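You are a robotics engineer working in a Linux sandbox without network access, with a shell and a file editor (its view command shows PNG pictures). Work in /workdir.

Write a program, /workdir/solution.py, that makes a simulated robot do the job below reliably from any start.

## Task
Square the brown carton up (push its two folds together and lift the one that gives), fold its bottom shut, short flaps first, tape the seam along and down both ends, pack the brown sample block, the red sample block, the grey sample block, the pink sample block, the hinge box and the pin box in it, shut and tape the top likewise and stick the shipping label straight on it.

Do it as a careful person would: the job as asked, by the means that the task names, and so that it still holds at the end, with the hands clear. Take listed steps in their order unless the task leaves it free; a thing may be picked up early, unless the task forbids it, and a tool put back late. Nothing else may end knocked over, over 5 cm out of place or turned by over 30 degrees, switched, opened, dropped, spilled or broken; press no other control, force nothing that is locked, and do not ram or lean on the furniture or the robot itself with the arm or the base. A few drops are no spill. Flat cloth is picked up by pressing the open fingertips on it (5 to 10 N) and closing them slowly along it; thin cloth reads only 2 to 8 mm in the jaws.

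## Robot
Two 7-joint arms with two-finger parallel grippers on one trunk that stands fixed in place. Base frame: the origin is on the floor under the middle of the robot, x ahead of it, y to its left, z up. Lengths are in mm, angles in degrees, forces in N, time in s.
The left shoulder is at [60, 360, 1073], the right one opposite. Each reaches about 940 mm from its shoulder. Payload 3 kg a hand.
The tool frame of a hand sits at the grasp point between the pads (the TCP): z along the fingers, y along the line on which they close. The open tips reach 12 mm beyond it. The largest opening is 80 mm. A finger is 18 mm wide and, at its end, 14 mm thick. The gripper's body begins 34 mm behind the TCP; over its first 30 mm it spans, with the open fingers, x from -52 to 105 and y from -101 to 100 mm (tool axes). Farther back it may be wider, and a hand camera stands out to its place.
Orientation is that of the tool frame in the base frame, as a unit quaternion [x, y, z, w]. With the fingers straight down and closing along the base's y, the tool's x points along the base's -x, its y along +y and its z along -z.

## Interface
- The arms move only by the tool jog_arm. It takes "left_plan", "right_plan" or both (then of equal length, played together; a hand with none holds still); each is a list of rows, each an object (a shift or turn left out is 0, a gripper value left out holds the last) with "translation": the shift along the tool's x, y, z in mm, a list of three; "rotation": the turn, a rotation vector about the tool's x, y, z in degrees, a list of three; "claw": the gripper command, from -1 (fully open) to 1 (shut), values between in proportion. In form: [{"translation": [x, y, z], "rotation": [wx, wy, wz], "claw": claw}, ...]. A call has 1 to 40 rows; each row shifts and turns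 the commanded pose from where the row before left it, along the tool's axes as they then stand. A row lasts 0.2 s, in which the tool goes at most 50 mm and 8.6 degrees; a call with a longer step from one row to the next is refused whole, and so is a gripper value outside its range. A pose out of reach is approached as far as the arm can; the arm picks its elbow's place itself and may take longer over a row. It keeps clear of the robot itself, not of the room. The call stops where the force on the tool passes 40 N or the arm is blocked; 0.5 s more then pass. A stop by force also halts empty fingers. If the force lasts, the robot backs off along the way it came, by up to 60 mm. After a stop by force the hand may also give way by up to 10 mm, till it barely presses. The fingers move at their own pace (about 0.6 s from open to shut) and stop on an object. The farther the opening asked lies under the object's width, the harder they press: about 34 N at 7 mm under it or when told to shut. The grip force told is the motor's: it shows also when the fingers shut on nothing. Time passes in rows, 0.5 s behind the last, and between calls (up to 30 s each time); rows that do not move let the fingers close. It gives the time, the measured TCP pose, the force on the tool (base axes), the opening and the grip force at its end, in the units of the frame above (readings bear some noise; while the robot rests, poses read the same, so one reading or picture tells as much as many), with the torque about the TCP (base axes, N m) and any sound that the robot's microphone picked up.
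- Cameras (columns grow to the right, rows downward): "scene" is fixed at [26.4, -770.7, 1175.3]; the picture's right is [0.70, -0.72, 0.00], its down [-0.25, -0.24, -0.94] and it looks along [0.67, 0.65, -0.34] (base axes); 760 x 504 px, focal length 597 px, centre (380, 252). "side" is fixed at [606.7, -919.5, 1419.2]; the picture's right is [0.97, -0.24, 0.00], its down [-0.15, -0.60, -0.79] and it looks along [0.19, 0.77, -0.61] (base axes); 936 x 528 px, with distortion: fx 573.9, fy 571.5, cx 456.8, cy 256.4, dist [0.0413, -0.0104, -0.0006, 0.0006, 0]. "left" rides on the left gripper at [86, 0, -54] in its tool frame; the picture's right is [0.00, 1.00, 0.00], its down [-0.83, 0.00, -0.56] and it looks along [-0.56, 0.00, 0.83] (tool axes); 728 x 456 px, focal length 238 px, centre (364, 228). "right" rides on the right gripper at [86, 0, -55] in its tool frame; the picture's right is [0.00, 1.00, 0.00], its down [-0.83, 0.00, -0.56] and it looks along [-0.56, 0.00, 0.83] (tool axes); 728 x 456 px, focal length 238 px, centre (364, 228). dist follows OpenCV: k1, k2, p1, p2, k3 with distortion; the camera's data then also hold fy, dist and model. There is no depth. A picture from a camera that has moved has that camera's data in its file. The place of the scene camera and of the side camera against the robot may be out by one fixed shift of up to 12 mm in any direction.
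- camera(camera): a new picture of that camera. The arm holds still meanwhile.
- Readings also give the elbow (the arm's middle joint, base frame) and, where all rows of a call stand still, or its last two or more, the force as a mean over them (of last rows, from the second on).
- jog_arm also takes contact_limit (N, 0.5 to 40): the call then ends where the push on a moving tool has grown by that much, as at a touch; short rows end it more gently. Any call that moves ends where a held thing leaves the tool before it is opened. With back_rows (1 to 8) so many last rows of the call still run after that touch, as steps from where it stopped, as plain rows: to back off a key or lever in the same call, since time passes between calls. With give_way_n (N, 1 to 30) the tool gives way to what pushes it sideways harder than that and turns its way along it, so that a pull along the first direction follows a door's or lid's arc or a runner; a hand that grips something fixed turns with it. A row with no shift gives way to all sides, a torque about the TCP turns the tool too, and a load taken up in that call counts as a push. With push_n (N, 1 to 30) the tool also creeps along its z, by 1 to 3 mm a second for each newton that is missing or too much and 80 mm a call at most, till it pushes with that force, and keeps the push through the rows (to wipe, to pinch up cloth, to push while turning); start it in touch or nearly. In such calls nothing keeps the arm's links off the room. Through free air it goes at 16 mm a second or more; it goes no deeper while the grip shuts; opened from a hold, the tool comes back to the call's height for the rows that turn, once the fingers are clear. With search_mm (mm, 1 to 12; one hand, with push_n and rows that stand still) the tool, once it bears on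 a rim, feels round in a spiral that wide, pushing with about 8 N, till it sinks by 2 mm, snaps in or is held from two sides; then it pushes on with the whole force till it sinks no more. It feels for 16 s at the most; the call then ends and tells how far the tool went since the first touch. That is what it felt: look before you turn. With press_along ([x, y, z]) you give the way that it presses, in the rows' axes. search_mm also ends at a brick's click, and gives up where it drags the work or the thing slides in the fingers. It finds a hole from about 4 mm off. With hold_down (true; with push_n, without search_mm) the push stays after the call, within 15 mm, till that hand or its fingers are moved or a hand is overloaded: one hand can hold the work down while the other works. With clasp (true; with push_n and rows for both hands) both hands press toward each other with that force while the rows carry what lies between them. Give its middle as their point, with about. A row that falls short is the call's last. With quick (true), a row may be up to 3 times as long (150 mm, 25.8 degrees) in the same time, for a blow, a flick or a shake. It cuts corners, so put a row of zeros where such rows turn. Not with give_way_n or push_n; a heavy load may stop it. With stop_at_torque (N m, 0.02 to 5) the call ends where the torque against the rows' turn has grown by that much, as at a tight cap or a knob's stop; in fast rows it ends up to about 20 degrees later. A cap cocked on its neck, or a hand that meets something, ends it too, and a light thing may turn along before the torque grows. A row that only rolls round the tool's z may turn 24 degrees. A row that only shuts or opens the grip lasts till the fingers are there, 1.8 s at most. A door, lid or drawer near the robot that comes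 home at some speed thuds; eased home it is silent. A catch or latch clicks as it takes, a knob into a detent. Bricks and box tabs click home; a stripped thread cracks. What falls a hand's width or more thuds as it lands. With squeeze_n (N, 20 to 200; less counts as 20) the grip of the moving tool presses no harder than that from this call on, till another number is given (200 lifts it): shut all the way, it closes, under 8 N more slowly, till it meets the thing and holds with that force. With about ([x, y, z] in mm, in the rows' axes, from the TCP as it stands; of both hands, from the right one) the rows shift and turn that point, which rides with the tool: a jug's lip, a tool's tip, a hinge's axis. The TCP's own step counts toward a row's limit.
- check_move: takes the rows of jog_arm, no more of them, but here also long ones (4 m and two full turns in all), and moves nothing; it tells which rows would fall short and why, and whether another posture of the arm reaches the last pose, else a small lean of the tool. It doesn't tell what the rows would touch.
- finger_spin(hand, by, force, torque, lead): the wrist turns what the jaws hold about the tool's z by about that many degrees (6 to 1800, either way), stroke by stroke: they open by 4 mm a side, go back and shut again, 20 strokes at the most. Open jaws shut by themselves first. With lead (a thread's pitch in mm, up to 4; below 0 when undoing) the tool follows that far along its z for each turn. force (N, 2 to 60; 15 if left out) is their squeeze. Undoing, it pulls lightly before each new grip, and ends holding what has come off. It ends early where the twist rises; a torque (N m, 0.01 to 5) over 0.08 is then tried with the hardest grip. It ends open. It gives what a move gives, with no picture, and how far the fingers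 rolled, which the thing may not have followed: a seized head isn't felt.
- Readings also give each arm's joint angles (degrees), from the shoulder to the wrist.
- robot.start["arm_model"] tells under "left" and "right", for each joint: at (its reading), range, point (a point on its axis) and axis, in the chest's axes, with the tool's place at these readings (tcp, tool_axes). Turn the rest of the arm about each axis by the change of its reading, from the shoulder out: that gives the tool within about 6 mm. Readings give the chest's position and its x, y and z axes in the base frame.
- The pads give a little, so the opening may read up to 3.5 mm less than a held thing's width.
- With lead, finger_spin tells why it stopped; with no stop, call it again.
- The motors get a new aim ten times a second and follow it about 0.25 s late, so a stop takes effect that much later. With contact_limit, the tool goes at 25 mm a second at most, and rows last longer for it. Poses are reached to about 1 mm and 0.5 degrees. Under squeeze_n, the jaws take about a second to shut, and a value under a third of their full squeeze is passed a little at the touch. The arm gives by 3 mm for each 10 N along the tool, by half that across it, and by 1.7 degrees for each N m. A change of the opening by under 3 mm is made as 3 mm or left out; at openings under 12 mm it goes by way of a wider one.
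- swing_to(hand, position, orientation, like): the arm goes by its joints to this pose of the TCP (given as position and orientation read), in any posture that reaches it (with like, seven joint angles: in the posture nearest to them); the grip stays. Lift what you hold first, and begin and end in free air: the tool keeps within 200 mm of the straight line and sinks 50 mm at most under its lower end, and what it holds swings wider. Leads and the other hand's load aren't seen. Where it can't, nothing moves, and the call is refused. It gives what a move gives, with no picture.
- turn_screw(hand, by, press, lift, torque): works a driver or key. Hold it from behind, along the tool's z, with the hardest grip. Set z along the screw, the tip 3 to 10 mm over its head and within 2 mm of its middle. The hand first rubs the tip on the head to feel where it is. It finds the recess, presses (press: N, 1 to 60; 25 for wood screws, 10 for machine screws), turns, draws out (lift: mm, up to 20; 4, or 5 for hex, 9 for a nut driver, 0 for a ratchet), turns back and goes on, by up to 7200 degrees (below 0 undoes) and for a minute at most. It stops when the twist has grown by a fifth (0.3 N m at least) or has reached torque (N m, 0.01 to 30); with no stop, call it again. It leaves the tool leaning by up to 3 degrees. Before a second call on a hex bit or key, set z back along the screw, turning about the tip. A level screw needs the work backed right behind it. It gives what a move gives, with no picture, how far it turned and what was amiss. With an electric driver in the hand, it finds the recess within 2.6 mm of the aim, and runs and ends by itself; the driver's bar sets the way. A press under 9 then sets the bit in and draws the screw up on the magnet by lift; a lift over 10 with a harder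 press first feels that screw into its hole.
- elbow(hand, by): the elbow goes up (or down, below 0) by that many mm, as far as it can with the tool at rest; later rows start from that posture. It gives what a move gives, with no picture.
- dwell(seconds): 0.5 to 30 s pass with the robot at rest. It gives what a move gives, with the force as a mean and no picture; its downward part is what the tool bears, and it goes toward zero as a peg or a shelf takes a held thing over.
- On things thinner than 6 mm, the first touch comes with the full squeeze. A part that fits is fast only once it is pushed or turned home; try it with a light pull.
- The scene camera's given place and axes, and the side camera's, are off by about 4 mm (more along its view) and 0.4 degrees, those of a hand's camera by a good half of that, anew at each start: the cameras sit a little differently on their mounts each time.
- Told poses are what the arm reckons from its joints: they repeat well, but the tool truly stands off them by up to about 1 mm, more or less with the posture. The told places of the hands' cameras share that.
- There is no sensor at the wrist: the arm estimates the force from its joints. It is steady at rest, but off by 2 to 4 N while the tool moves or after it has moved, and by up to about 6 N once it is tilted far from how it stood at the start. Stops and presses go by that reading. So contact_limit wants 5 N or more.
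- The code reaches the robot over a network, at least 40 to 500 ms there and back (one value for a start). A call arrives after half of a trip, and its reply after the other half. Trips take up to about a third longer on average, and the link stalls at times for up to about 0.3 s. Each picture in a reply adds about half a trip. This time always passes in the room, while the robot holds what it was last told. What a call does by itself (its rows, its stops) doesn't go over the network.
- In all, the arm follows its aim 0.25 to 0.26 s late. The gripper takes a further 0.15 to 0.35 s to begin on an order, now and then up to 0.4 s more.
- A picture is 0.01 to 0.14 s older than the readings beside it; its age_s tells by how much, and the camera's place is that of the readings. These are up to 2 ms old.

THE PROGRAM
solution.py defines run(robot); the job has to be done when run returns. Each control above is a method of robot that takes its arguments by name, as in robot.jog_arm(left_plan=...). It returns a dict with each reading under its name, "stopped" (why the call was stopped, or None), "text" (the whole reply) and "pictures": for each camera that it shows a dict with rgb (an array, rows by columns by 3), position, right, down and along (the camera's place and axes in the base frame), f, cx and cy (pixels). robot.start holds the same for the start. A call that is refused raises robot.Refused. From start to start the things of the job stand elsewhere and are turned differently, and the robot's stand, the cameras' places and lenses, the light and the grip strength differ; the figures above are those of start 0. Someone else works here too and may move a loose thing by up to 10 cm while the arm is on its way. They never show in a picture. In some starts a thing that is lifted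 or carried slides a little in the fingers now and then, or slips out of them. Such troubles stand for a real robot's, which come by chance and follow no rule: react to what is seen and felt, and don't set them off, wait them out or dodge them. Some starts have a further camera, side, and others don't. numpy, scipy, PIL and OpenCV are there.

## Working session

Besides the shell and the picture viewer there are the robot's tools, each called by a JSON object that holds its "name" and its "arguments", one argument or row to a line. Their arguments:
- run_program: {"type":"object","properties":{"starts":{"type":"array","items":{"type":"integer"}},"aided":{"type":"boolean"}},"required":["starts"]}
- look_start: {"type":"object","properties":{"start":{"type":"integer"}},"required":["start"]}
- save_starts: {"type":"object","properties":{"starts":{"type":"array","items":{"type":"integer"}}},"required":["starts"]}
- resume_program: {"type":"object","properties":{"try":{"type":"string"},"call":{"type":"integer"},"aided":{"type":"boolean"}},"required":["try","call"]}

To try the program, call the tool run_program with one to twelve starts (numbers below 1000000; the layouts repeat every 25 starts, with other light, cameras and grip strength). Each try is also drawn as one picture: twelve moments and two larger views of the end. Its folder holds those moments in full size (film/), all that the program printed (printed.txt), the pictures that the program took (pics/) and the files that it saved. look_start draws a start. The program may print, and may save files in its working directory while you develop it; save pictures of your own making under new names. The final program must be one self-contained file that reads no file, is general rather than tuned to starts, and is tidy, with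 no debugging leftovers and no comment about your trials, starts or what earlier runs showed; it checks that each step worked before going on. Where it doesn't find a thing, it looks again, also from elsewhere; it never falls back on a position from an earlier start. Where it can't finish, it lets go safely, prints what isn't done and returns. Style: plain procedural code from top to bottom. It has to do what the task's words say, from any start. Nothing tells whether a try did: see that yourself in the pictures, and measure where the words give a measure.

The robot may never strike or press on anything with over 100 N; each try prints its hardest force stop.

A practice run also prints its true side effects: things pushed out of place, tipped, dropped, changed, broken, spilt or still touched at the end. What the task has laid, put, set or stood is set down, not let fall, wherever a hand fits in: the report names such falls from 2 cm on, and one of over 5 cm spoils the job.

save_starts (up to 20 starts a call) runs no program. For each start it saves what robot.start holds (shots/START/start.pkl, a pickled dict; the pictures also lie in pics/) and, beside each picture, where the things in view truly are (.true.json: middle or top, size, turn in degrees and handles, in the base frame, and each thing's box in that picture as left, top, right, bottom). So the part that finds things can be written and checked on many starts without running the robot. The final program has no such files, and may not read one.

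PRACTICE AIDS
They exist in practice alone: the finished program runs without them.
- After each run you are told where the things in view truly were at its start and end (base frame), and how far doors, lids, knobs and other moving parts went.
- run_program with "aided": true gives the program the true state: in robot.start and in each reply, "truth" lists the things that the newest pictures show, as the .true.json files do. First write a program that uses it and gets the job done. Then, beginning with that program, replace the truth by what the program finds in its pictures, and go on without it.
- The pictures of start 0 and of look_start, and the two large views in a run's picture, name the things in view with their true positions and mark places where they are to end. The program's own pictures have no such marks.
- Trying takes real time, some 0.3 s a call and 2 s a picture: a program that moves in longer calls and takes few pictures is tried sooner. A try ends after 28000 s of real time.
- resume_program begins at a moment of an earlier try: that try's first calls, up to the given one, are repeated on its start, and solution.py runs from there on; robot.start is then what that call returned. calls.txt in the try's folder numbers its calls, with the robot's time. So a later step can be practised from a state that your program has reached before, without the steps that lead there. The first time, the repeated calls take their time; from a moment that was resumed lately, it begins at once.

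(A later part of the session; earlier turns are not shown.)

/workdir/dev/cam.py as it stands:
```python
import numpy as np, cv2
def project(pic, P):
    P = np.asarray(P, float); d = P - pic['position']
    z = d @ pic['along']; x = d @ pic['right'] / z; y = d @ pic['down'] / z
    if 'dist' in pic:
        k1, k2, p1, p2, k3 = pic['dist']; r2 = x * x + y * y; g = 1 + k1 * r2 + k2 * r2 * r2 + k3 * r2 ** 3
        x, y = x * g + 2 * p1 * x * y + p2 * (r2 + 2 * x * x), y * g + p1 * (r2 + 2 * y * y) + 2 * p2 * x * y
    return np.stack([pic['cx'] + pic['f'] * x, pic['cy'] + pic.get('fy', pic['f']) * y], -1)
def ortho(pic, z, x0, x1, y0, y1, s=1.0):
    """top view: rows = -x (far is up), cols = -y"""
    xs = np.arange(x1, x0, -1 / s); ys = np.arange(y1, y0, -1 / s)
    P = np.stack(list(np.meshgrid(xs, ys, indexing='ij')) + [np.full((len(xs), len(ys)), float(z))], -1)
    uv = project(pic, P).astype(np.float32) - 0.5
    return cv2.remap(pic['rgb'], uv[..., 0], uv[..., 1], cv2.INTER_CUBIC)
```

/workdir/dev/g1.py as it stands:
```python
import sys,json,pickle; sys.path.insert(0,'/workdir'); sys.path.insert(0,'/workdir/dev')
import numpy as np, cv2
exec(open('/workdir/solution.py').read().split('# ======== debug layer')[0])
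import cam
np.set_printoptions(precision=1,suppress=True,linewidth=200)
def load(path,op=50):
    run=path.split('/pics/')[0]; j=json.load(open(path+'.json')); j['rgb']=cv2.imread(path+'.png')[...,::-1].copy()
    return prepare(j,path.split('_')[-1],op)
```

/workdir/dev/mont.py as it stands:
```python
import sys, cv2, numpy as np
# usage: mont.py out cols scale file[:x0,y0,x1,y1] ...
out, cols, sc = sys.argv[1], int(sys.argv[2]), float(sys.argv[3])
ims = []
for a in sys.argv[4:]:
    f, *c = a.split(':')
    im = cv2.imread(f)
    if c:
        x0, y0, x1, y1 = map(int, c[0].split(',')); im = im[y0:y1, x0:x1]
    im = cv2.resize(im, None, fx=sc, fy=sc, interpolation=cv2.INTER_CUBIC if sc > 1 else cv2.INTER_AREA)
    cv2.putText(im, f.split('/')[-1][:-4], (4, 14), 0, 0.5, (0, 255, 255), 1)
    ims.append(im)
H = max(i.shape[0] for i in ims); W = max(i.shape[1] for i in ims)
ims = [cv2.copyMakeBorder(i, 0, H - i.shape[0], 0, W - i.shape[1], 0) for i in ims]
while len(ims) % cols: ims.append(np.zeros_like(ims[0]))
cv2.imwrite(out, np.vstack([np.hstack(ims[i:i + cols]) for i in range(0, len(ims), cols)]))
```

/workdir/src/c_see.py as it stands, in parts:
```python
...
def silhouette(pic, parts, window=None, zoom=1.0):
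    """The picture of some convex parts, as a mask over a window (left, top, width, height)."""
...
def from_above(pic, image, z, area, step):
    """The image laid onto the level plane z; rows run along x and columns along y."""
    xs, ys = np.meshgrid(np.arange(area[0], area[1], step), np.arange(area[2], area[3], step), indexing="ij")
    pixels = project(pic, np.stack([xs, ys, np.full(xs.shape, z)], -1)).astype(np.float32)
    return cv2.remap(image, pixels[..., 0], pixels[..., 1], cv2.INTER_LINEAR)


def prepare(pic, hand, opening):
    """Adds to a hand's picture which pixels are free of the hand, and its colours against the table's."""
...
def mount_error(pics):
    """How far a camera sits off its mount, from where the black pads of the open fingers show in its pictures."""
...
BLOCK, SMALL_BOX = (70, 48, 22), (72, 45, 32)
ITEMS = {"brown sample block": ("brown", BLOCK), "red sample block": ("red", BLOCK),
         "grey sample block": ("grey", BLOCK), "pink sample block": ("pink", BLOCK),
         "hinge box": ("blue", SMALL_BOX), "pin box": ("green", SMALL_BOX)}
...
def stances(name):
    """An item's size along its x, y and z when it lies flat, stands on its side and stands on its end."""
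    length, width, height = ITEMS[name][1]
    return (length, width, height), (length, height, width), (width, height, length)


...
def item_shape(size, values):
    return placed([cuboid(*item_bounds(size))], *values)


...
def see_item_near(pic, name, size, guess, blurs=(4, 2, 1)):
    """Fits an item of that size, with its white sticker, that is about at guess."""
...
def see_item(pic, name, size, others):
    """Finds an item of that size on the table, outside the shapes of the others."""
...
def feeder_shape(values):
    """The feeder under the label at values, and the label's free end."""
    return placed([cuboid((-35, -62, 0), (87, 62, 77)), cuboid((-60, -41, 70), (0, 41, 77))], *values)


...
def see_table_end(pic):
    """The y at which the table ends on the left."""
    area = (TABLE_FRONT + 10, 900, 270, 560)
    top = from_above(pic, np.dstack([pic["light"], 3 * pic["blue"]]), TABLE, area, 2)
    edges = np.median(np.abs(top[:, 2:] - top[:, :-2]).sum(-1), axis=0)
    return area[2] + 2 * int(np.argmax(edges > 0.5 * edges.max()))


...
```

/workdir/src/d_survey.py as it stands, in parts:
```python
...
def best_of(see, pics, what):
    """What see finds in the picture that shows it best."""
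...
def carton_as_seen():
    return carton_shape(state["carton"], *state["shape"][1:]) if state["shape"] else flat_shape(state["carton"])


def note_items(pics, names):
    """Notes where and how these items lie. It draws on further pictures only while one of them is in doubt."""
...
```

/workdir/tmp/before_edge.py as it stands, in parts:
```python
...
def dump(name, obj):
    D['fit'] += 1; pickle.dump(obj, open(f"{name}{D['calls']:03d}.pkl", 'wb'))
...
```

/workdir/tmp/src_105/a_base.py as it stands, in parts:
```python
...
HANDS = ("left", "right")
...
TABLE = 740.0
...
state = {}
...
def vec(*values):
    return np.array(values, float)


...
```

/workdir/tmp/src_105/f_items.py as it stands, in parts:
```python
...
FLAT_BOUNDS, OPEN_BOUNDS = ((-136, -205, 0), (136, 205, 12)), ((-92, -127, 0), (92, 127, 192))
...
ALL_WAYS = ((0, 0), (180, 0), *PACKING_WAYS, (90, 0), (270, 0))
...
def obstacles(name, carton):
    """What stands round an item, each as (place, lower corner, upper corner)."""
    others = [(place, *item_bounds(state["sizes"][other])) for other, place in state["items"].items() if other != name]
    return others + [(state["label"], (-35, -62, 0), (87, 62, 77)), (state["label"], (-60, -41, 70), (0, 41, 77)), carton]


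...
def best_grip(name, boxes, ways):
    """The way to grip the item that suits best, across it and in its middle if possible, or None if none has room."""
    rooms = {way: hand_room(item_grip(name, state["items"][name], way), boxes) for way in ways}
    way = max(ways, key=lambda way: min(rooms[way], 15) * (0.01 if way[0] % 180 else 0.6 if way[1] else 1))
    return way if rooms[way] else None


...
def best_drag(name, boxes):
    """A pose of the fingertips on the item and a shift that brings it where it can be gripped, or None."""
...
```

```bash
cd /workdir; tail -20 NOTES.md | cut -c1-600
```

```text
(no output)
```

```bash
cd /workdir && cat src/d_survey.py src/f_items.py
```

```text
# ---------------------------------------------------------------- looking over the table

OVER_FLAPS = 990


def survey():
    """Finds how the cameras sit on their mounts, and where everything lies."""
    pics = {hand: [] for hand in HANDS}
    for left, right in (((646, 130, 1060, 0, 0), (620, -400, 1100, 0, 0)),
                        ((690, 190, 1030, 15, 15), (690, -560, 1050, 15, -15)),
                        ((670, 40, 1030, 8, -15), (690, -340, 1060, 18, 5))):
        travel(*((vec(x, y, z), rot(Z, yaw) @ rot(Y, pitch) @ DOWN, 80) for x, y, z, pitch, yaw in (left, right)))
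        for hand in HANDS:
            pics[hand].append(note(state["robot"].camera(camera=hand))["pictures"][hand])
    for hand in HANDS:
        state[hand, "mount error"] = mount_error([prepare(pic, hand, 80) for pic in pics[hand]])
        pics[hand] = [prepare(pic, hand, 80) for pic in pics[hand]]
    state["label"] = best_of(see_label, pics["left"], "the label")
    state["table end"] = np.median([see_table_end(pic) for pic in pics["left"]])
    state["gun"] = best_of(see_gun, pics["right"], "the tape gun")
    state["carton"] = best_of(see_flat_carton, pics["right"][::-1], "the carton")
    note_items(pics["left"], ITEMS)


def best_of(see, pics, what):
    """What see finds in the picture that shows it best."""
    best, best_quality = None, 0.5
    for pic in pics:
        values, quality = see(pic)
        if quality > best_quality:
            best, best_quality = values, quality
        if best_quality > 0.9:
            break
    if best is None:
        raise Trouble(what + " was not found")
    return best


def carton_as_seen():
    return carton_shape(state["carton"], *state["shape"][1:]) if state["shape"] else flat_shape(state["carton"])


def note_items(pics, names):
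    """Notes where and how these items lie. It draws on further pictures only while one of them is in doubt."""
    qualities, places, sizes = dict.fromkeys(names, 0.5), {}, {}
    for pic in pics:
        for name in sorted(names, key=lambda name: ITEMS[name][0] == "grey"):
            others = [item_shape(sizes[other], places[other])[0] for other in places if other != name]
            for size in stances(name):
                if qualities[name] < 0.85:
                    place, quality = see_item(pic, name, size, carton_as_seen() + feeder_shape(state["label"]) + others)
                    if quality > qualities[name]:
                        qualities[name], places[name], sizes[name] = quality, place, size
        if min(qualities.values()) >= 0.85:
            break
    for name in names:
        if name not in places:
            raise Trouble(f"the {name} was not found")
    state["items"], state["sizes"] = {name: places[name] for name in names}, sizes


def find_items():
    """Looks over the table again for the items that are still to be packed."""
    def pictures():
        for x, y, pitch, yaw in ((670, 110, 8, 0), (690, 220, 15, 15), (670, 20, 8, -15), (600, 120, 0, 0)):
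            rise("left", OVER_FLAPS)
            travel(left=(vec(x, y, 1030), rot(Z, yaw) @ rot(Y, pitch) @ DOWN, 80))
            yield look("left")

    note_items(pictures(), list(state["items"]))


def find_carton(guess, upper, lower, lying=False):
    """Looks at the opened carton from both sides, and notes where it is and in what shape."""
    guesses = [vec(*guess[:4])]
    for lift, reach in ((0, 0), (70, -60), (30, 60)):
        middle, turn = carton_pose(guess, lying, lower)
        target = middle + (0 if lying else 25) * Z
        height = middle[2] + (300 if lying else 290) + lift
        travel(*(facing(hand, vec(600 + reach, middle[1] + 330 * SIDE[hand], height), target) for hand in HANDS))
        state["views"] = [look(hand) for hand in HANDS]
        for start in guesses:
            values, quality = see_carton(state["views"], start, upper, lower, lying)
            if quality > 0.55:
                state["carton"], state["shape"] = values, (upper, lower, lying)
                return values
        guesses = [vec(*values[:2], guess[2] + yaw, guess[3]) for yaw in (0, 30, -30)]
    raise Trouble("the carton was not found")


def carton_is_at(place, slack=20):
    values = state["carton"]
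    return np.linalg.norm(values[:2] - place[:2]) < slack and abs(values[2] - place[2]) < 7


# ---------------------------------------------------------------- handling the items

PACKING_PLACE = vec(608, -175, 0)
FLAT_BOUNDS, OPEN_BOUNDS = ((-136, -205, 0), (136, 205, 12)), ((-92, -127, 0), (92, 127, 192))

# A way to grip an item is the hand's turn against it, and how far off its middle the fingers are.
PACKING_WAYS = ((0, 15.5), (180, 15.5))
ALL_WAYS = ((0, 0), (180, 0), *PACKING_WAYS, (90, 0), (270, 0))


def stands(name):
    """Whether the item stands on a side or an end, as it may after a slip."""
    return state["sizes"][name] != ITEMS[name][1]


def item_points(name, place):
    return placed([lattice(*item_bounds(state["sizes"][name]))], *place)[0]


def obstacles(name, carton):
    """What stands round an item, each as (place, lower corner, upper corner)."""
    others = [(place, *item_bounds(state["sizes"][other])) for other, place in state["items"].items() if other != name]
    return others + [(state["label"], (-35, -62, 0), (87, 62, 77)), (state["label"], (-60, -41, 70), (0, 41, 77)), carton]


def clearance(points, boxes):
    gaps = []
    for place, low, high in boxes:
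        local = (points - vec(*place[:2], TABLE)) @ rot(Z, place[2])
        gaps.append(np.linalg.norm(np.maximum(np.maximum(low - local, local - high), 0), axis=1).min())
    return min(gaps)


def hand_room(pose, boxes):
    """How far the left hand keeps off the boxes in that pose and above it; 0 if the arm can't take it."""
    points = hand_points(*pose)
    room = clearance(np.vstack([points, points + 40 * Z]), boxes)
    fits = room > 3.5 and points[:, 2].min() > TABLE + 4 and all(reachable("left", shifted(pose, lift * Z)) for lift in (0, 110))
    return room if fits else 0


def gripped_width(name, way):
    return state["sizes"][name][0 if way[0] % 180 else 1]


def item_grip(name, place, way):
    """The left hand's open grip on the item at place."""
    axes = rot(Z, place[2] + way[0])
    position = vec(*place[:2], TABLE + 12 + 0.5 * state["sizes"][name][2]) - way[1] * axes[:, 0]
    return position, axes @ DOWN, min(gripped_width(name, way) + 14, 80)


def grip_room(name, place, boxes, ways):
    return max(hand_room(item_grip(name, place, way), boxes) for way in ways)


def best_grip(name, boxes, ways):
    """The way to grip the item that suits best, across it and in its middle if possible, or None if none has room."""
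    rooms = {way: hand_room(item_grip(name, state["items"][name], way), boxes) for way in ways}
    way = max(ways, key=lambda way: min(rooms[way], 15) * (0.01 if way[0] % 180 else 0.6 if way[1] else 1))
    return way if rooms[way] else None


def on_table(points):
    return points[:, 0].min() > TABLE_FRONT + 10 and points[:, 1].max() < state["table end"] - 10


def best_topple(name, place, boxes):
    """A pose with the fingertips on the edge of the standing item and a shift that tips it over flat, or None."""
    length, width, height = state["sizes"][name]
    for pitch in (0, 20, -14, 40):
        for heading in (place[2] + 90, place[2] - 90):
            fall = vec(cos(heading), sin(heading), 0)
            swept = placed([lattice((0, -length / 2, 0), (width / 2 + height + 10, length / 2, height))], *place[:2], heading)[0]
            for turn in (rot(Z, yaw) @ rot(Y, pitch) @ DOWN for yaw in (heading, heading + 180)):
                tip = min((turn @ vec(x, 0, 12) for x in (-9, 9)), key=lambda edge: edge @ (Z + 0.01 * fall))
                touch = vec(*place[:2], TABLE + height) + (width / 2 - 9) * fall - tip, turn, 16
                shift = 55 * fall - 9 * Z
                if on_table(swept) and clearance(swept, boxes) > 6 and all(hand_room(shifted(touch, k * shift, 16), boxes) for k in (0, 0.5, 1)):
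                    return touch, shift
    return None


def free_place(name, way, boxes, keep_off=None):
    """The nearest place out of the carton's way where the item can be put down and, if possible, be taken for packing."""
    here = state["items"][name][:2]
    spots = [vec(x, y) for x in range(580, 830, 15) for y in range(30, 420, 15) if np.linalg.norm(here - (x, y)) > 10]
    spots.sort(key=lambda spot: np.linalg.norm(spot - here) + 2 * max(np.linalg.norm(spot - shoulder("left")[:2]) - 720, 0))
    if keep_off is not None:
        spots = [spot for spot in spots if np.linalg.norm(spot - keep_off) > max(140, np.linalg.norm(here - keep_off) + 40)]
    later = boxes[:-1] + [(PACKING_PLACE, *OPEN_BOUNDS)]
    for margin, room in ((32, 8), (24, 6), (12, 3), (8, -1)):
        for place in (vec(*spot, yaw) for spot in spots for yaw in (90, 0, 270, 180)):
            points = item_points(name, place)
            if (on_table(points) and clearance(points, boxes) > margin and grip_room(name, place, boxes, [way]) > margin / 4
                    and (best_topple(name, place, later) if stands(name) else grip_room(name, place, later, PACKING_WAYS) > room)):
                return place
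    return None


def touches_on(name):
    """Poses in which both fingertips, or one of the open fingers, rest on the middle of the item."""
    top = vec(*state["items"][name][:2], TABLE + state["sizes"][name][2])
    for aside, width in ((0, 0 if stands(name) else 16), (46, 80), (-46, 80)):
        for pitch in (0, -14, 20, 40):
            for turn in (rot(Z, yaw) @ rot(Y, pitch) @ DOWN for yaw in range(0, 360, 20)):
                yield top + aside * turn[:, 1] + (12 * cos(pitch) + 9 * abs(sin(pitch))) * Z, turn, width


def best_drag(name, boxes):
    """A pose of the fingertips on the item and a shift that brings it where it can be gripped, or None."""
    place = state["items"][name]
    points = item_points(name, place)
    rooms = [(hand_room(touch, boxes), touch) for touch in touches_on(name)]
    touches = [touch for room, touch in sorted(rooms, key=lambda pair: -min(pair[0], 10)) if room][:24]
    least = min(5, clearance(points, boxes) - 1)
    for length in range(20, 215, 15) if touches else ():
        for shift in (length * vec(cos(heading), sin(heading), 0) for heading in range(0, 360, 15)):
            steps = np.linspace(0 * shift, shift, length // 15 + 2)
            if not on_table(points + shift) or clearance(np.vstack([points + step for step in steps]), boxes) <= max(least, 0):
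                continue
            if grip_room(name, place + shift, boxes, ALL_WAYS) > 8:
                for touch in touches:
                    if all(hand_room(shifted(touch, step, touch[2]), boxes) for step in steps[:0:-1]):
                        return touch, shift
    return None


def lies_at(seen, place, slack):
    return np.linalg.norm(seen[:2] - place[:2]) < slack and abs(wrap(seen[2] - place[2], 180)) < slack


def approach_item(name, pose, height):
    """Comes down over the item and looks. Tells whether it still lies there, and else finds all items anew."""
    place, size = state["items"][name], state["sizes"][name]
    for seen_from_afar in (False, True):
        travel(left=raised("left", (*pose[:2], 80), height))
        move(left=shifted(pose, 90 * Z))
        settle("left")
        seen, quality = see_item_near(look("left"), name, size, place)
        if quality > 0.5 and lies_at(seen, place, 10):
            state["items"][name] = vec(*seen[:2], place[2] + wrap(seen[2] - place[2], 180))
            return True
        if seen_from_afar:
            return True
        find_items()
        if not lies_at(state["items"][name], place, 4) or state["sizes"][name] != size:
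            return False
        state["items"][name] = place


def holds_item(name, way):
    return abs(opening("left") + 1 - gripped_width(name, way)) < 4


def set_item_down(hold, height, lowest=TABLE):
    """Sets the held item down by feel, at about the pose hold but not under lowest, lets go and rises to height."""
    move(left=shifted(hold, max(16, lowest + 8 - hold[0][2]) * Z), speed=120)
    settle("left")
    move(left=shifted(hold, max(-5, lowest - hold[0][2]) * Z), contact_limit=6, speed=20)
    grip("left", hold[2])
    state["left", "load"] = None
    move(left=shifted(aim("left"), 30 * Z), speed=80)
    rise("left", height)


def bring_item(name, way, goal, height):
    """Picks the item up and brings it over the pose goal, at height. Tells whether it is then in the hand."""
    if not approach_item(name, item_grip(name, state["items"][name], way), height):
        return False
    hold = item_grip(name, state["items"][name], way)
    move(left=[shifted(hold, 60 * Z, hold[2]), shifted(hold, 28 * Z)], speed=120)
    if not move(left=hold, contact_limit=7):
        grip("left", 0, squeeze_n=20)
        state["left", "load"] = hold
        move(left=shifted(hold, 15 * Z), speed=40)
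        if not holds_item(name, way):
            set_item_down(hold, height)
        rise("left", height)
        if holds_item(name, way) and state["left", "load"]:
            travel(left=raised("left", goal[:2], height))
            settle("left")
            if holds_item(name, way):
                return True
    state["left", "load"] = None
    find_items()
    return False


def carry_item(name, way, place, height):
    goal = item_grip(name, place, way)
    if bring_item(name, way, goal, height):
        set_item_down(goal, height)
        state["items"][name] = place


def drag_item(name, touch, shift, height):
    planned = state["items"][name]
    if approach_item(name, touch, height):
        touch = shifted(touch, vec(*(state["items"][name] - planned)[:2], 0), touch[2])
        grip("left", touch[2], squeeze_n=200)
        move(left=shifted(touch, 10 * Z), speed=100)
        move(left=shifted(touch, -6 * Z), contact_limit=6, speed=12)
        move(left=[shifted(aim("left"), -1.5 * Z), shifted(aim("left"), shift - 1.5 * Z)], contact_limit=25, speed=25)
        rise("left", height)
        find_items()


def make_room(name, carton, height):
    """Takes one step toward a good place for the item: lays it flat, carries it, drags it free, or moves a neighbour off."""
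    here = state["items"][name][:2]
    for other in sorted(state["items"], key=lambda other: np.linalg.norm(state["items"][other][:2] - here)):
        boxes = obstacles(other, carton)
        topple = stands(other) and best_topple(other, state["items"][other], boxes)
        if topple:
            return drag_item(other, *topple, height)
        way = best_grip(other, boxes, ALL_WAYS)
        place = way and free_place(other, way, boxes, None if other == name else here)
        if place is not None:
            return carry_item(other, way, place, height)
        drag = way is None and best_drag(other, boxes)
        if drag:
            return drag_item(other, *drag, height)
    raise Trouble(f"there is no room to get at the {name}")


def clear_carton_area():
    """Moves the items that lie where the carton is to be worked on."""
    for _ in range(20):
        in_the_way = [name for name, place in state["items"].items() if item_points(name, place)[:, 1].min() < -22 or stands(name)]
        if not in_the_way:
            return
        make_room(min(in_the_way, key=lambda name: state["items"][name][0]), (state["carton"], *FLAT_BOUNDS), 880)
    raise Trouble("the table could not be cleared for the carton")
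```

```bash
cd /workdir && cat runs/112_start314/printed.txt; ls runs/112_start314/pics/*.png | xargs -n1 basename | tr '\n' ' '; wc -l runs/112_start314/calls.txt; ls runs | grep -i "start14\|start214\|start114\|start39"
```

```text
clear_carton_area: the table could not be cleared for the carton
clear_carton_area: there is no room to get at the grey sample block
clear_carton_area: there is no room to get at the grey sample block
clear_carton_area: there is no room to get at the grey sample block
Stopped, because it went wrong four times. Not done: clear the carton's place, lay the tape gun aside, open the carton, stand it on end, square it up, fold the bottom's short flaps, fold the bottom's long flaps, tape the bottom, turn the carton over, pack it, carry it to the taping place, fold the top's short flaps, fold the top's long flaps, tape the top, carry it to the labelling place, take the label, lay it on the carton, press it down, put the tape gun back.
000_left.png 000_right.png 000_scene.png 000_side.png 002_left.png 003_right.png 006_left.png 007_right.png 009_left.png 010_right.png 015_left.png 037_left.png 054_left.png 056_left.png 059_left.png 061_left.png 066_left.png 070_left.png 072_left.png 075_left.png 077_left.png 082_left.png 092_left.png 095_left.png 097_left.png 100_left.png 105_left.png 108_left.png 111_left.png 113_left.png 115_left.png 120_left.png 129_left.png 132_left.png 134_left.png 136_left.png 141_left.png 144_left.png 147_left.png 149_left.png 151_left.png 156_left.png 165_left.png 167_left.png 169_left.png 172_left.png 176_left.png 180_left.png 182_left.png 184_left.png 186_left.png 191_left.png 200_left.png 202_left.png 204_left.png 207_left.png 211_left.png 214_left.png 216_left.png 219_left.png 221_left.png 225_left.png 234_left.png 236_left.png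 238_left.png 241_left.png 245_left.png 248_left.png 250_left.png 252_left.png 255_left.png 259_left.png 268_left.png 270_left.png 272_left.png 274_left.png 279_left.png 282_left.png 284_left.png 286_left.png 288_left.png 293_left.png 301_left.png 303_left.png 306_left.png 308_left.png 312_left.png 321_left.png 323_left.png 325_left.png 327_left.png 331_left.png 334_left.png 337_left.png 339_left.png 341_left.png 345_left.png 354_left.png 356_left.png 358_left.png 360_left.png 364_left.png 367_left.png 370_left.png 372_left.png 374_left.png 378_left.png 387_left.png 389_left.png 391_left.png 393_left.png 397_left.png 400_left.png 402_left.png 405_left.png 407_left.png 411_left.png 419_left.png 421_left.png 423_left.png 426_left.png 430_left.png 433_left.png 435_left.png 437_left.png 439_left.png 443_left.png 452_left.png 454_left.png 456_left.png 458_left.png 462_left.png 480_left.png 498_left.png 506_left.png 508_left.png 510_left.png 512_left.png 516_left.png 534_left.png 552_left.png 573_left.png 590_left.png 608_left.png 625_left.png 643_left.png 607 runs/112_start314/calls.txt
078_start14
083_start14
087_start214
```

View /workdir/runs/112_start314/film.png

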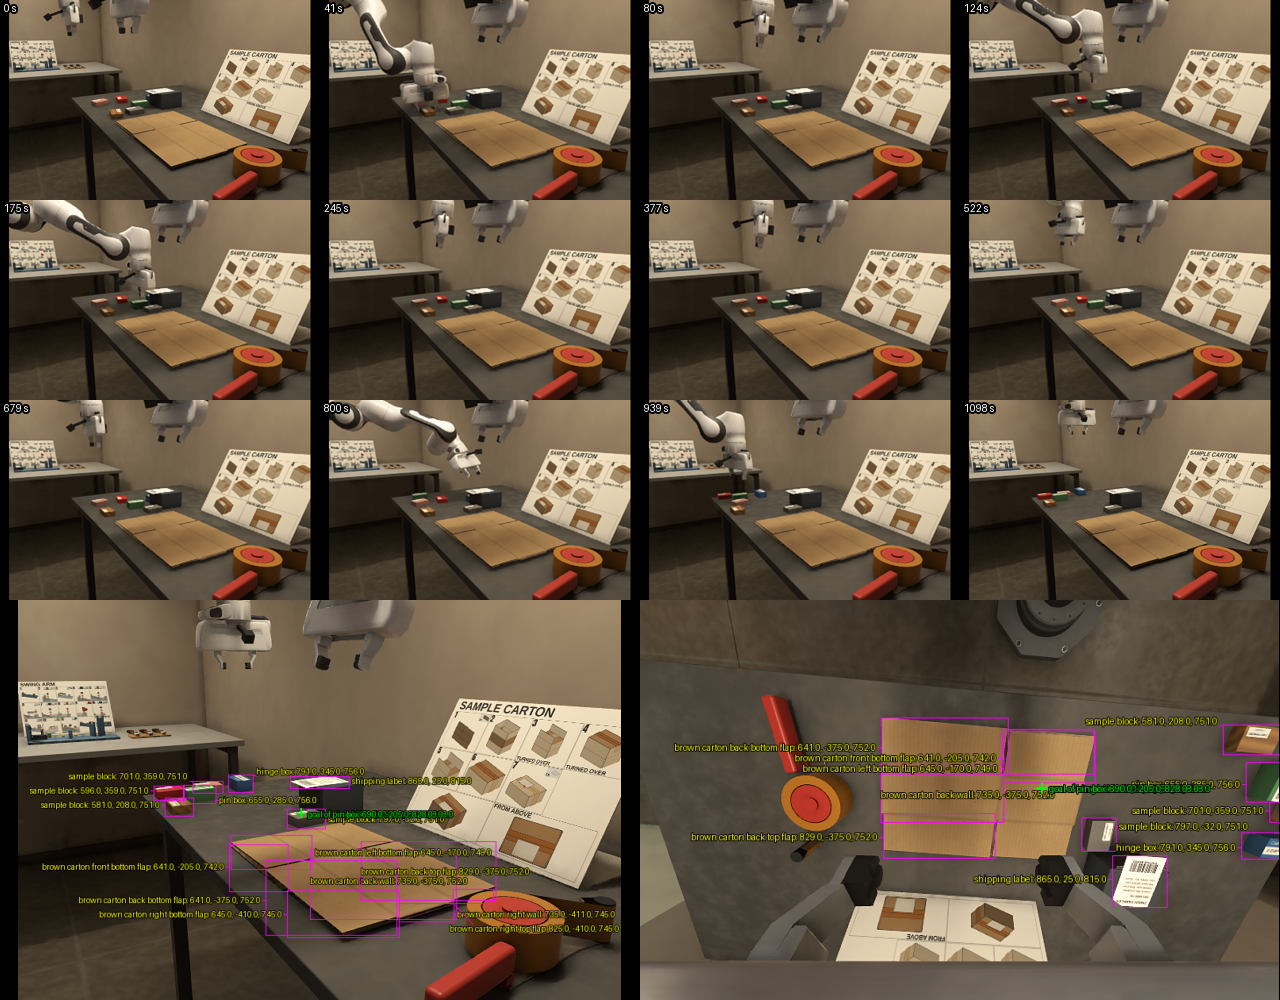

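```bash
cd /workdir && P=runs/112_start314/pics; python dev/mont.py tmp/a.png 2 1.0 $P/009_left.png $P/037_left.png $P/056_left.png $P/066_left.png $P/082_left.png $P/105_left.png $P/120_left.png $P/141_left.png; sed -n 1,110p runs/112_start314/calls.txt | tr '\n' ';'
```

```text
1 2.4 s jog_arm;2 2.8 s camera;3 3.4 s camera;4 6.0 s jog_arm;5 6.4 s camera;6 7.0 s camera;7 9.6 s jog_arm;8 10.0 s camera;9 10.6 s camera;10 16.1 s jog_arm;11 17.2 s jog_arm;12 18.7 s dwell;13 19.1 s camera;14 21.1 s jog_arm;15 23.1 s jog_arm;16 25.2 s jog_arm;17 26.5 s jog_arm;18 28.2 s jog_arm;19 34.0 s jog_arm;20 35.5 s dwell;21 37.5 s jog_arm;22 38.9 s dwell;23 41.2 s jog_arm;24 42.8 s jog_arm;25 44.1 s jog_arm;26 45.8 s jog_arm;27 49.6 s jog_arm;28 51.0 s jog_arm;29 52.4 s dwell;30 52.9 s camera;31 54.9 s jog_arm;32 57.0 s jog_arm;33 58.8 s jog_arm;34 60.1 s jog_arm;35 61.3 s jog_arm;36 62.7 s dwell;37 64.8 s jog_arm;38 66.5 s jog_arm;39 68.0 s jog_arm;40 69.8 s jog_arm;41 71.5 s jog_arm;42 73.2 s jog_arm;43 73.7 s camera;44 76.8 s jog_arm;45 77.3 s camera;46 80.4 s jog_arm;47 80.8 s camera;48 83.9 s jog_arm;49 84.3 s camera;50 88.5 s jog_arm;51 89.7 s jog_arm;52 91.1 s dwell;53 91.5 s camera;54 93.3 s jog_arm;55 95.6 s jog_arm;56 96.1 s camera;57 99.3 s jog_arm;58 99.7 s camera;59 102.8 s jog_arm;60 103.2 s camera;61 106.3 s jog_arm;62 106.8 s camera;63 110.6 s jog_arm;64 111.7 s jog_arm;65 113.2 s dwell;66 113.6 s camera;67 115.8 s jog_arm;68 117.6 s jog_arm;69 119.9 s jog_arm;70 122.5 s jog_arm;71 124.0 s jog_arm;72 125.8 s jog_arm;73 128.3 s jog_arm;74 128.7 s camera;75 131.8 s jog_arm;76 132.2 s camera;77 135.3 s jog_arm;78 135.7 s camera;79 138.8 s jog_arm;80 139.2 s camera;81 144.2 s jog_arm;82 145.3 s jog_arm;83 146.7 s dwell;84 147.1 s camera;85 148.9 s jog_arm;86 151.1 s jog_arm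;87 151.4 s camera;88 154.6 s jog_arm;89 155.0 s camera;90 158.1 s jog_arm;91 158.5 s camera;92 161.5 s jog_arm;93 162.0 s camera;94 165.7 s jog_arm;95 166.9 s jog_arm;96 168.4 s dwell;97 168.8 s camera;98 170.8 s jog_arm;99 172.5 s jog_arm;100 175.0 s jog_arm;101 177.6 s jog_arm;102 179.9 s jog_arm;103 181.7 s jog_arm;104 183.4 s jog_arm;105 183.8 s camera;106 187.0 s jog_arm;107 187.4 s camera;108 190.5 s jog_arm;109 190.9 s camera;110 194.0 s jog_arm;
```

View /workdir/tmp/a.png

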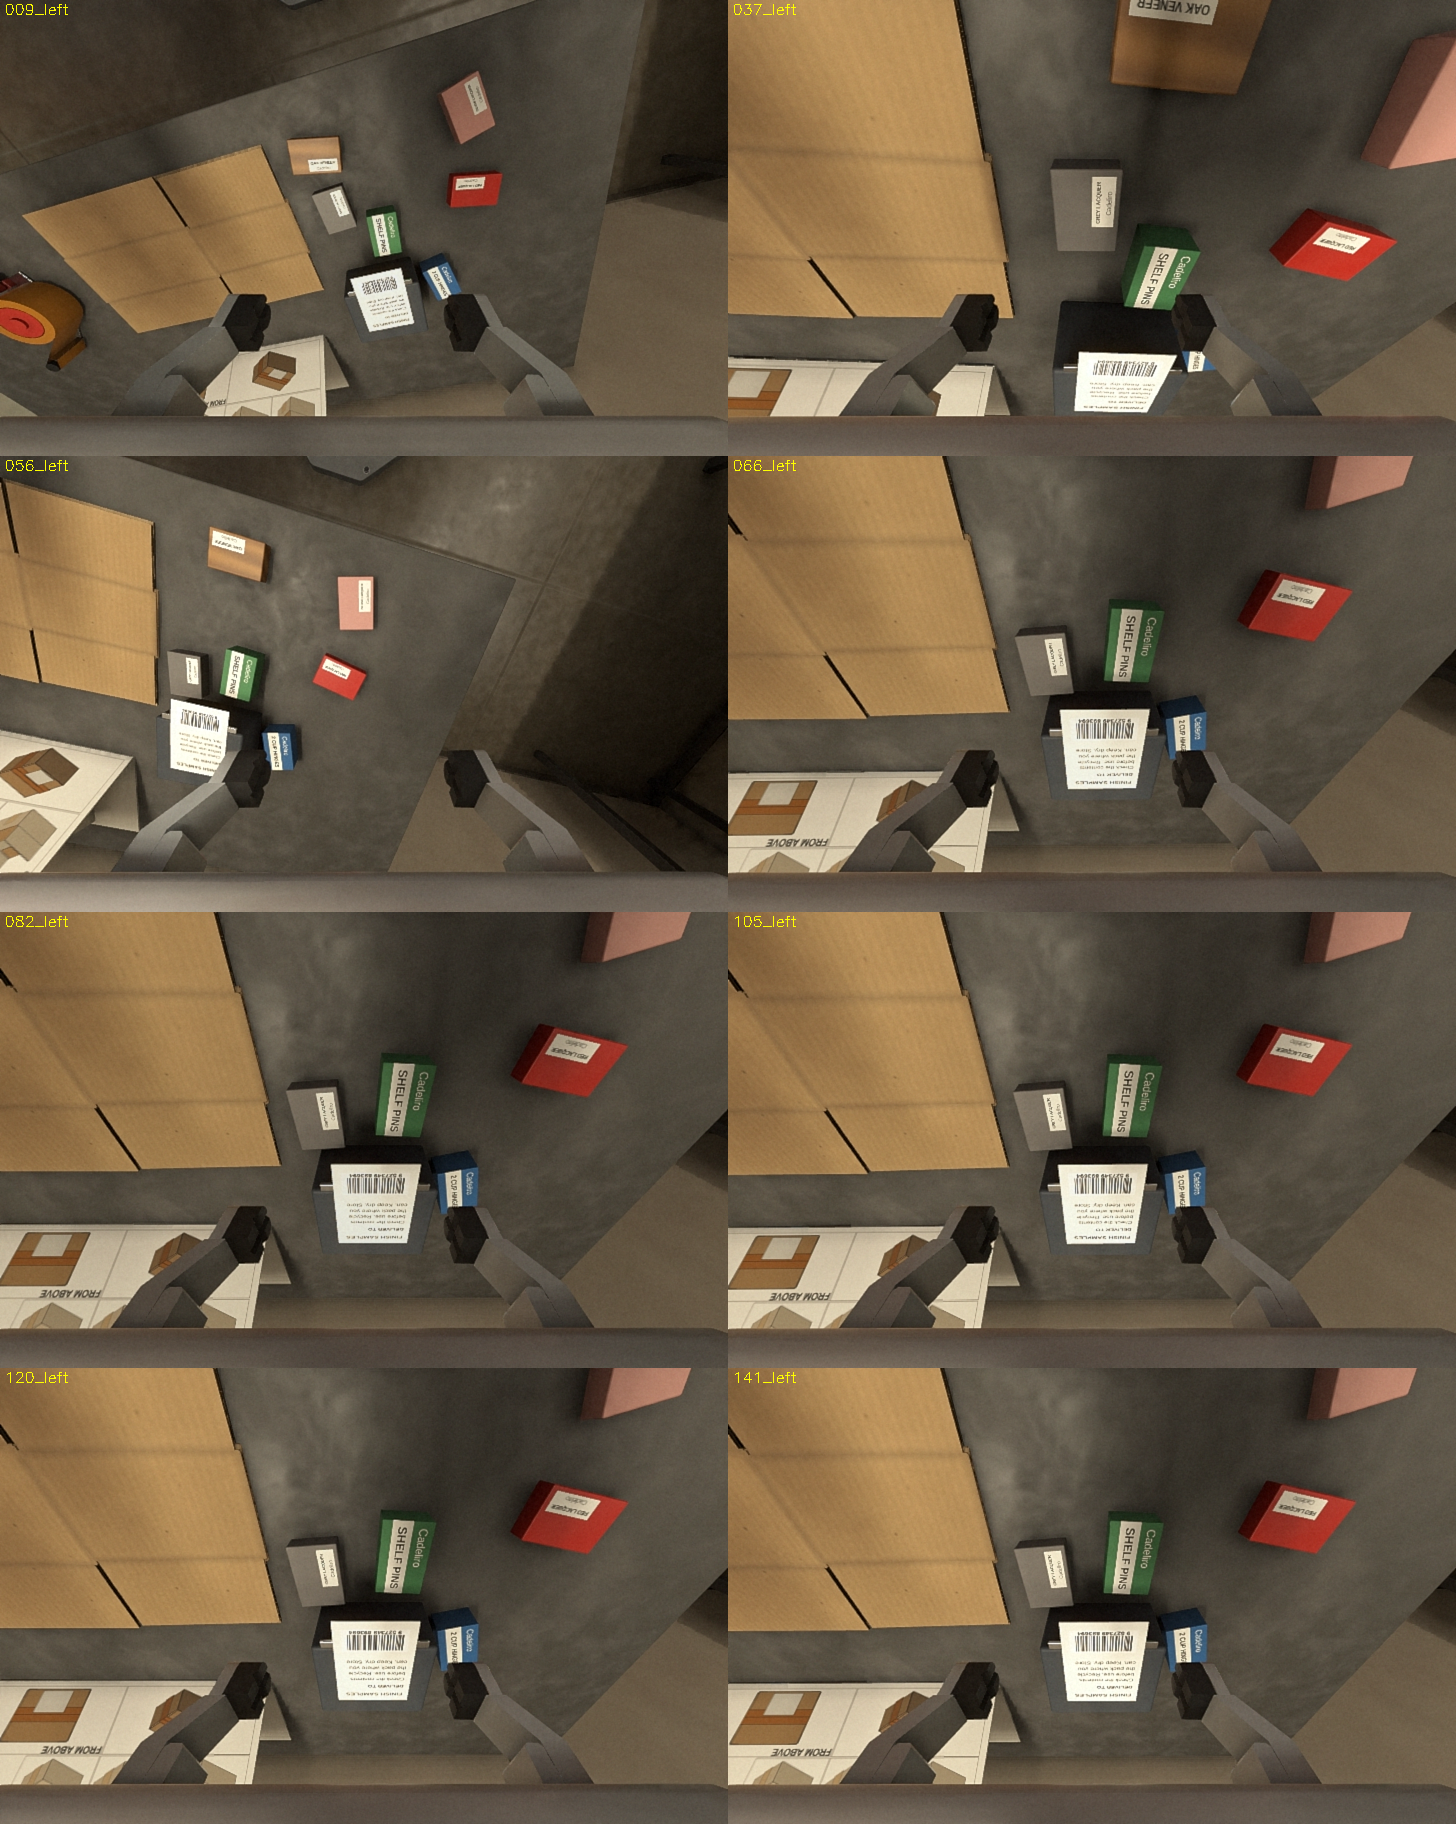

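```bash
cd /workdir && cat > tmp/s314.py <<'E'
exec(open('/workdir/dev/g1.py').read())
P='runs/112_start314/pics/'
import json
def raw(n):
    j=json.load(open(P+n+'.json')); j['rgb']=cv2.imread(P+n+'.png')[...,::-1].copy(); return j
state['shape']=None
pics={'left':[raw(n+'_left') for n in ('002','006','009')],'right':[raw(n+'_right') for n in ('003','007','010')]}
for hand in HANDS:
    state[hand, "mount error"] = mount_error([prepare(pic, hand, 80) for pic in pics[hand]])
    pics[hand] = [prepare(pic, hand, 80) for pic in pics[hand]]
state["label"] = best_of(see_label, pics["left"], "the label")
state["table end"] = np.median([see_table_end(pic) for pic in pics["left"]])
state["carton"] = best_of(see_flat_carton, pics["right"][::-1], "the carton")
print(state['label'],state['carton'])
note_items([load(P+n+'_left',80) for n in ('054','056','059','061')],ITEMS)
print(state['items'],state['sizes'])
carton=(state["carton"], *FLAT_BOUNDS)
for name in state['items']:
    boxes=obstacles(name,carton)
    way=best_grip(name,boxes,ALL_WAYS)
    print(name,'grip',way,'drag',None if way else best_drag(name,boxes))
for n in ('066','082'):
  p=load(P+n+'_left',80)
  print(p['position'],p['along'])
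  for name in ('grey sample block','pin box'):
    print(n,name,see_item_near(p,name,state['sizes'][name],state['items'][name]))
pickle.dump({k:v for k,v in state.items()},open('tmp/s314.pkl','wb'))
E
python tmp/s314.py
```

```text
[862.6  26.5   0.2] [ 734.9 -288.9   -0.1]
{'brown sample block': array([608.8,  29.1,  89.2]), 'red sample block': array([739. , 197.5,  79. ]), 'grey sample block': array([764. ,  12. ,   4.5]), 'pink sample block': array([626.9, 195.4,  15.8]), 'hinge box': array([888.1, 128.3,  15.8]), 'pin box': array([772.4,  51.4,  -2.9])} {'brown sample block': (70, 48, 22), 'red sample block': (70, 48, 22), 'pink sample block': (70, 48, 22), 'hinge box': (72, 45, 32), 'pin box': (72, 45, 32), 'grey sample block': (48, 22, 70)}
brown sample block grip (0, 0) drag None
red sample block grip (0, 0) drag None
grey sample block grip None drag ((array([764.,  12., 822.]), array([[-1.,  0.,  0.],
       [ 0.,  1.,  0.],
       [ 0.,  0., -1.]]), 0), array([-35.,   0.,   0.]))
pink sample block grip (0, 0) drag None
hinge box grip None drag ((array([888.1, 128.3, 787. ]), array([[ 0.4, -0.9,  0.3],
       [-0.7, -0.5, -0.6],
       [ 0.6,  0. , -0.8]]), 16), array([-56.3,  32.5,   0. ]))
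pin box grip None drag ((array([742.9,  16.2, 786.4]), array([[ 0.7, -0.6,  0.3],
       [-0.6, -0.8, -0.2],
       [ 0.3,  0. , -0.9]]), 80), array([-56.3,  32.5,   0. ]))
[676.3  13.3 969.3] [ 0.6  0.  -0.8]
066 grey sample block (array([758.,  37.,  -3.]), 0.13220159709453583)
066 pin box (array([771.8,  51.7,  -3.4]), np.float32(0.9954494))
[676.3  15.  967.9] [ 0.6  0.  -0.8]
082 grey sample block (array([758.,  37.,  -3.]), 0.16341246664524078)
082 pin box (array([771.5,  51.9,  -3.5]), np.float32(0.9977528))
```

```bash
cd /workdir && cat > tmp/s314b.py <<'E'
exec(open('/workdir/dev/g1.py').read())
P='runs/112_start314/pics/'
state.update(pickle.load(open('tmp/s314.pkl','rb')))
name='grey sample block'
others = [item_shape(state['sizes'][o], state['items'][o])[0] for o in state['items'] if o != name]
ims=[]
for n in ('054','056','059','061','066'):
    pic=load(P+n+'_left',80)
    for size in stances(name):
        print(n,size,see_item(pic,name,size,carton_as_seen()+feeder_shape(state['label'])+others))
    free=pic["free"] * (silhouette(pic, carton_as_seen()+feeder_shape(state['label'])+others) == 0)
    area=(700,900,-110,90)
    l=from_above(pic,pic['light'],TABLE+22,area,0.7); f=from_above(pic,free,TABLE+22,area,0.7)
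    ims.append(np.vstack([np.clip(100+l*80,0,255),np.clip(100+l*80,0,255)*f]))
    print('  light top',np.median(from_above(pic,pic['light'],TABLE+22,(775,815,-50,-40),1)),'sticker',np.percentile(from_above(pic,pic['light'],TABLE+22,(775,815,-30,-10),1),80))
cv2.imwrite('tmp/a.png',np.hstack(ims).astype(np.uint8))
state['items'][name]=vec(797,-32,4); state['sizes'][name]=BLOCK
carton=(state["carton"], *FLAT_BOUNDS)
boxes=obstacles(name,carton)
print(best_grip(name,boxes,ALL_WAYS),best_drag(name,boxes))
E
python tmp/s314b.py; ls dev
```

```text
054 (70, 48, 22) (array([794. , -30. ,   4.5]), 0.6455070972442627)
054 (70, 22, 48) (array([780. ,  -7. ,   4.5]), 0.48069965839385986)
054 (48, 22, 70) (array([758. ,   0. ,   4.5]), 0.5998886227607727)
  light top 0.501467 sticker 1.0634586
056 (70, 48, 22) (array([795. , -31. ,   4.5]), 0.5626865029335022)
056 (70, 22, 48) (array([783. ,  -1. ,   4.5]), 0.5744818449020386)
056 (48, 22, 70) (array([764. ,  12. ,   4.5]), 0.770757257938385)
  light top 0.46700644 sticker 1.0518022
059 (70, 48, 22) (array([794. , -31. ,   4.5]), 0.7241503000259399)
059 (70, 22, 48) (array([780. , -13. ,   4.5]), 0.4071993827819824)
059 (48, 22, 70) (array([758. , -10. ,   4.5]), 0.49811503291130066)
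  light top 0.41554096 sticker 0.98413616
061 (70, 48, 22) (array([793. , -30. ,   4.5]), 0.5375610589981079)
061 (70, 22, 48) (array([772. ,  -5. ,   4.5]), 0.38115063309669495)
061 (48, 22, 70) (array([744. ,   3. ,   4.5]), 0.5368044972419739)
  light top 0.4208611 sticker 1.00859
066 (70, 48, 22) (array([795. , -31. ,   4.5]), 0.8028953671455383)
066 (70, 22, 48) (array([785., -35.,   6.]), 0.18431521952152252)
066 (48, 22, 70) (array([752. , -27. ,  94.5]), 0.23888973891735077)
  light top 0.2925688 sticker 0.9301079
None None
c1.py
cam.py
cuts.py
dbg.py
dry.sh
e1.py
e10.py
e11.py
e12.py
e13.py
e2.py
e3.py
e4.py
e5.py
e6.py
e7.py
e8.py
e9.py
ends.py
f1.py
f2.py
fits.py
g1.py
g10.py
g11.py
g12.py
g13.py
g14.py
g2.py
g3.py
g4.py
g9.py
geo.py
gs.py
gs2.py
gs3.py
gunk.py
h1.py
h2.py
hv.py
hv2.py
hv3.py
hv4.py
i2.py
i3.py
i4.py
kin.py
kin0.py
l1.py
lay.py
lb1.py
lb2.py
lb3.py
lib0.py
mk.sh
mock.py
mont.py
p1.py
p2.py
p3.py
p4.py
p5.py
r1.py
r2.py
reach1.py
reach2.py
show.py
stubs.py
t.sh
t1.py
t10.py
t11.py
t11b.py
t12.py
t13.py
t14.py
t15.py
t16.py
t17.py
t18.py
t19.py
t2.py
t20.py
t21.py
t22.py
t3.py
t4.py
t5.py
t6.py
t7.py
t8.py
t9.py
tr.sh
v1.py
v10.py
v2.py
v3.py
v4.py
v5.py
v6.py
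v7.py
v8.py
v9.py
w1.py
w1f.py
w2.py
w3.py
w4.py
wall1.py
wall2.py
walls.py
x1.py
x2.py
x3.py
x4.py
```

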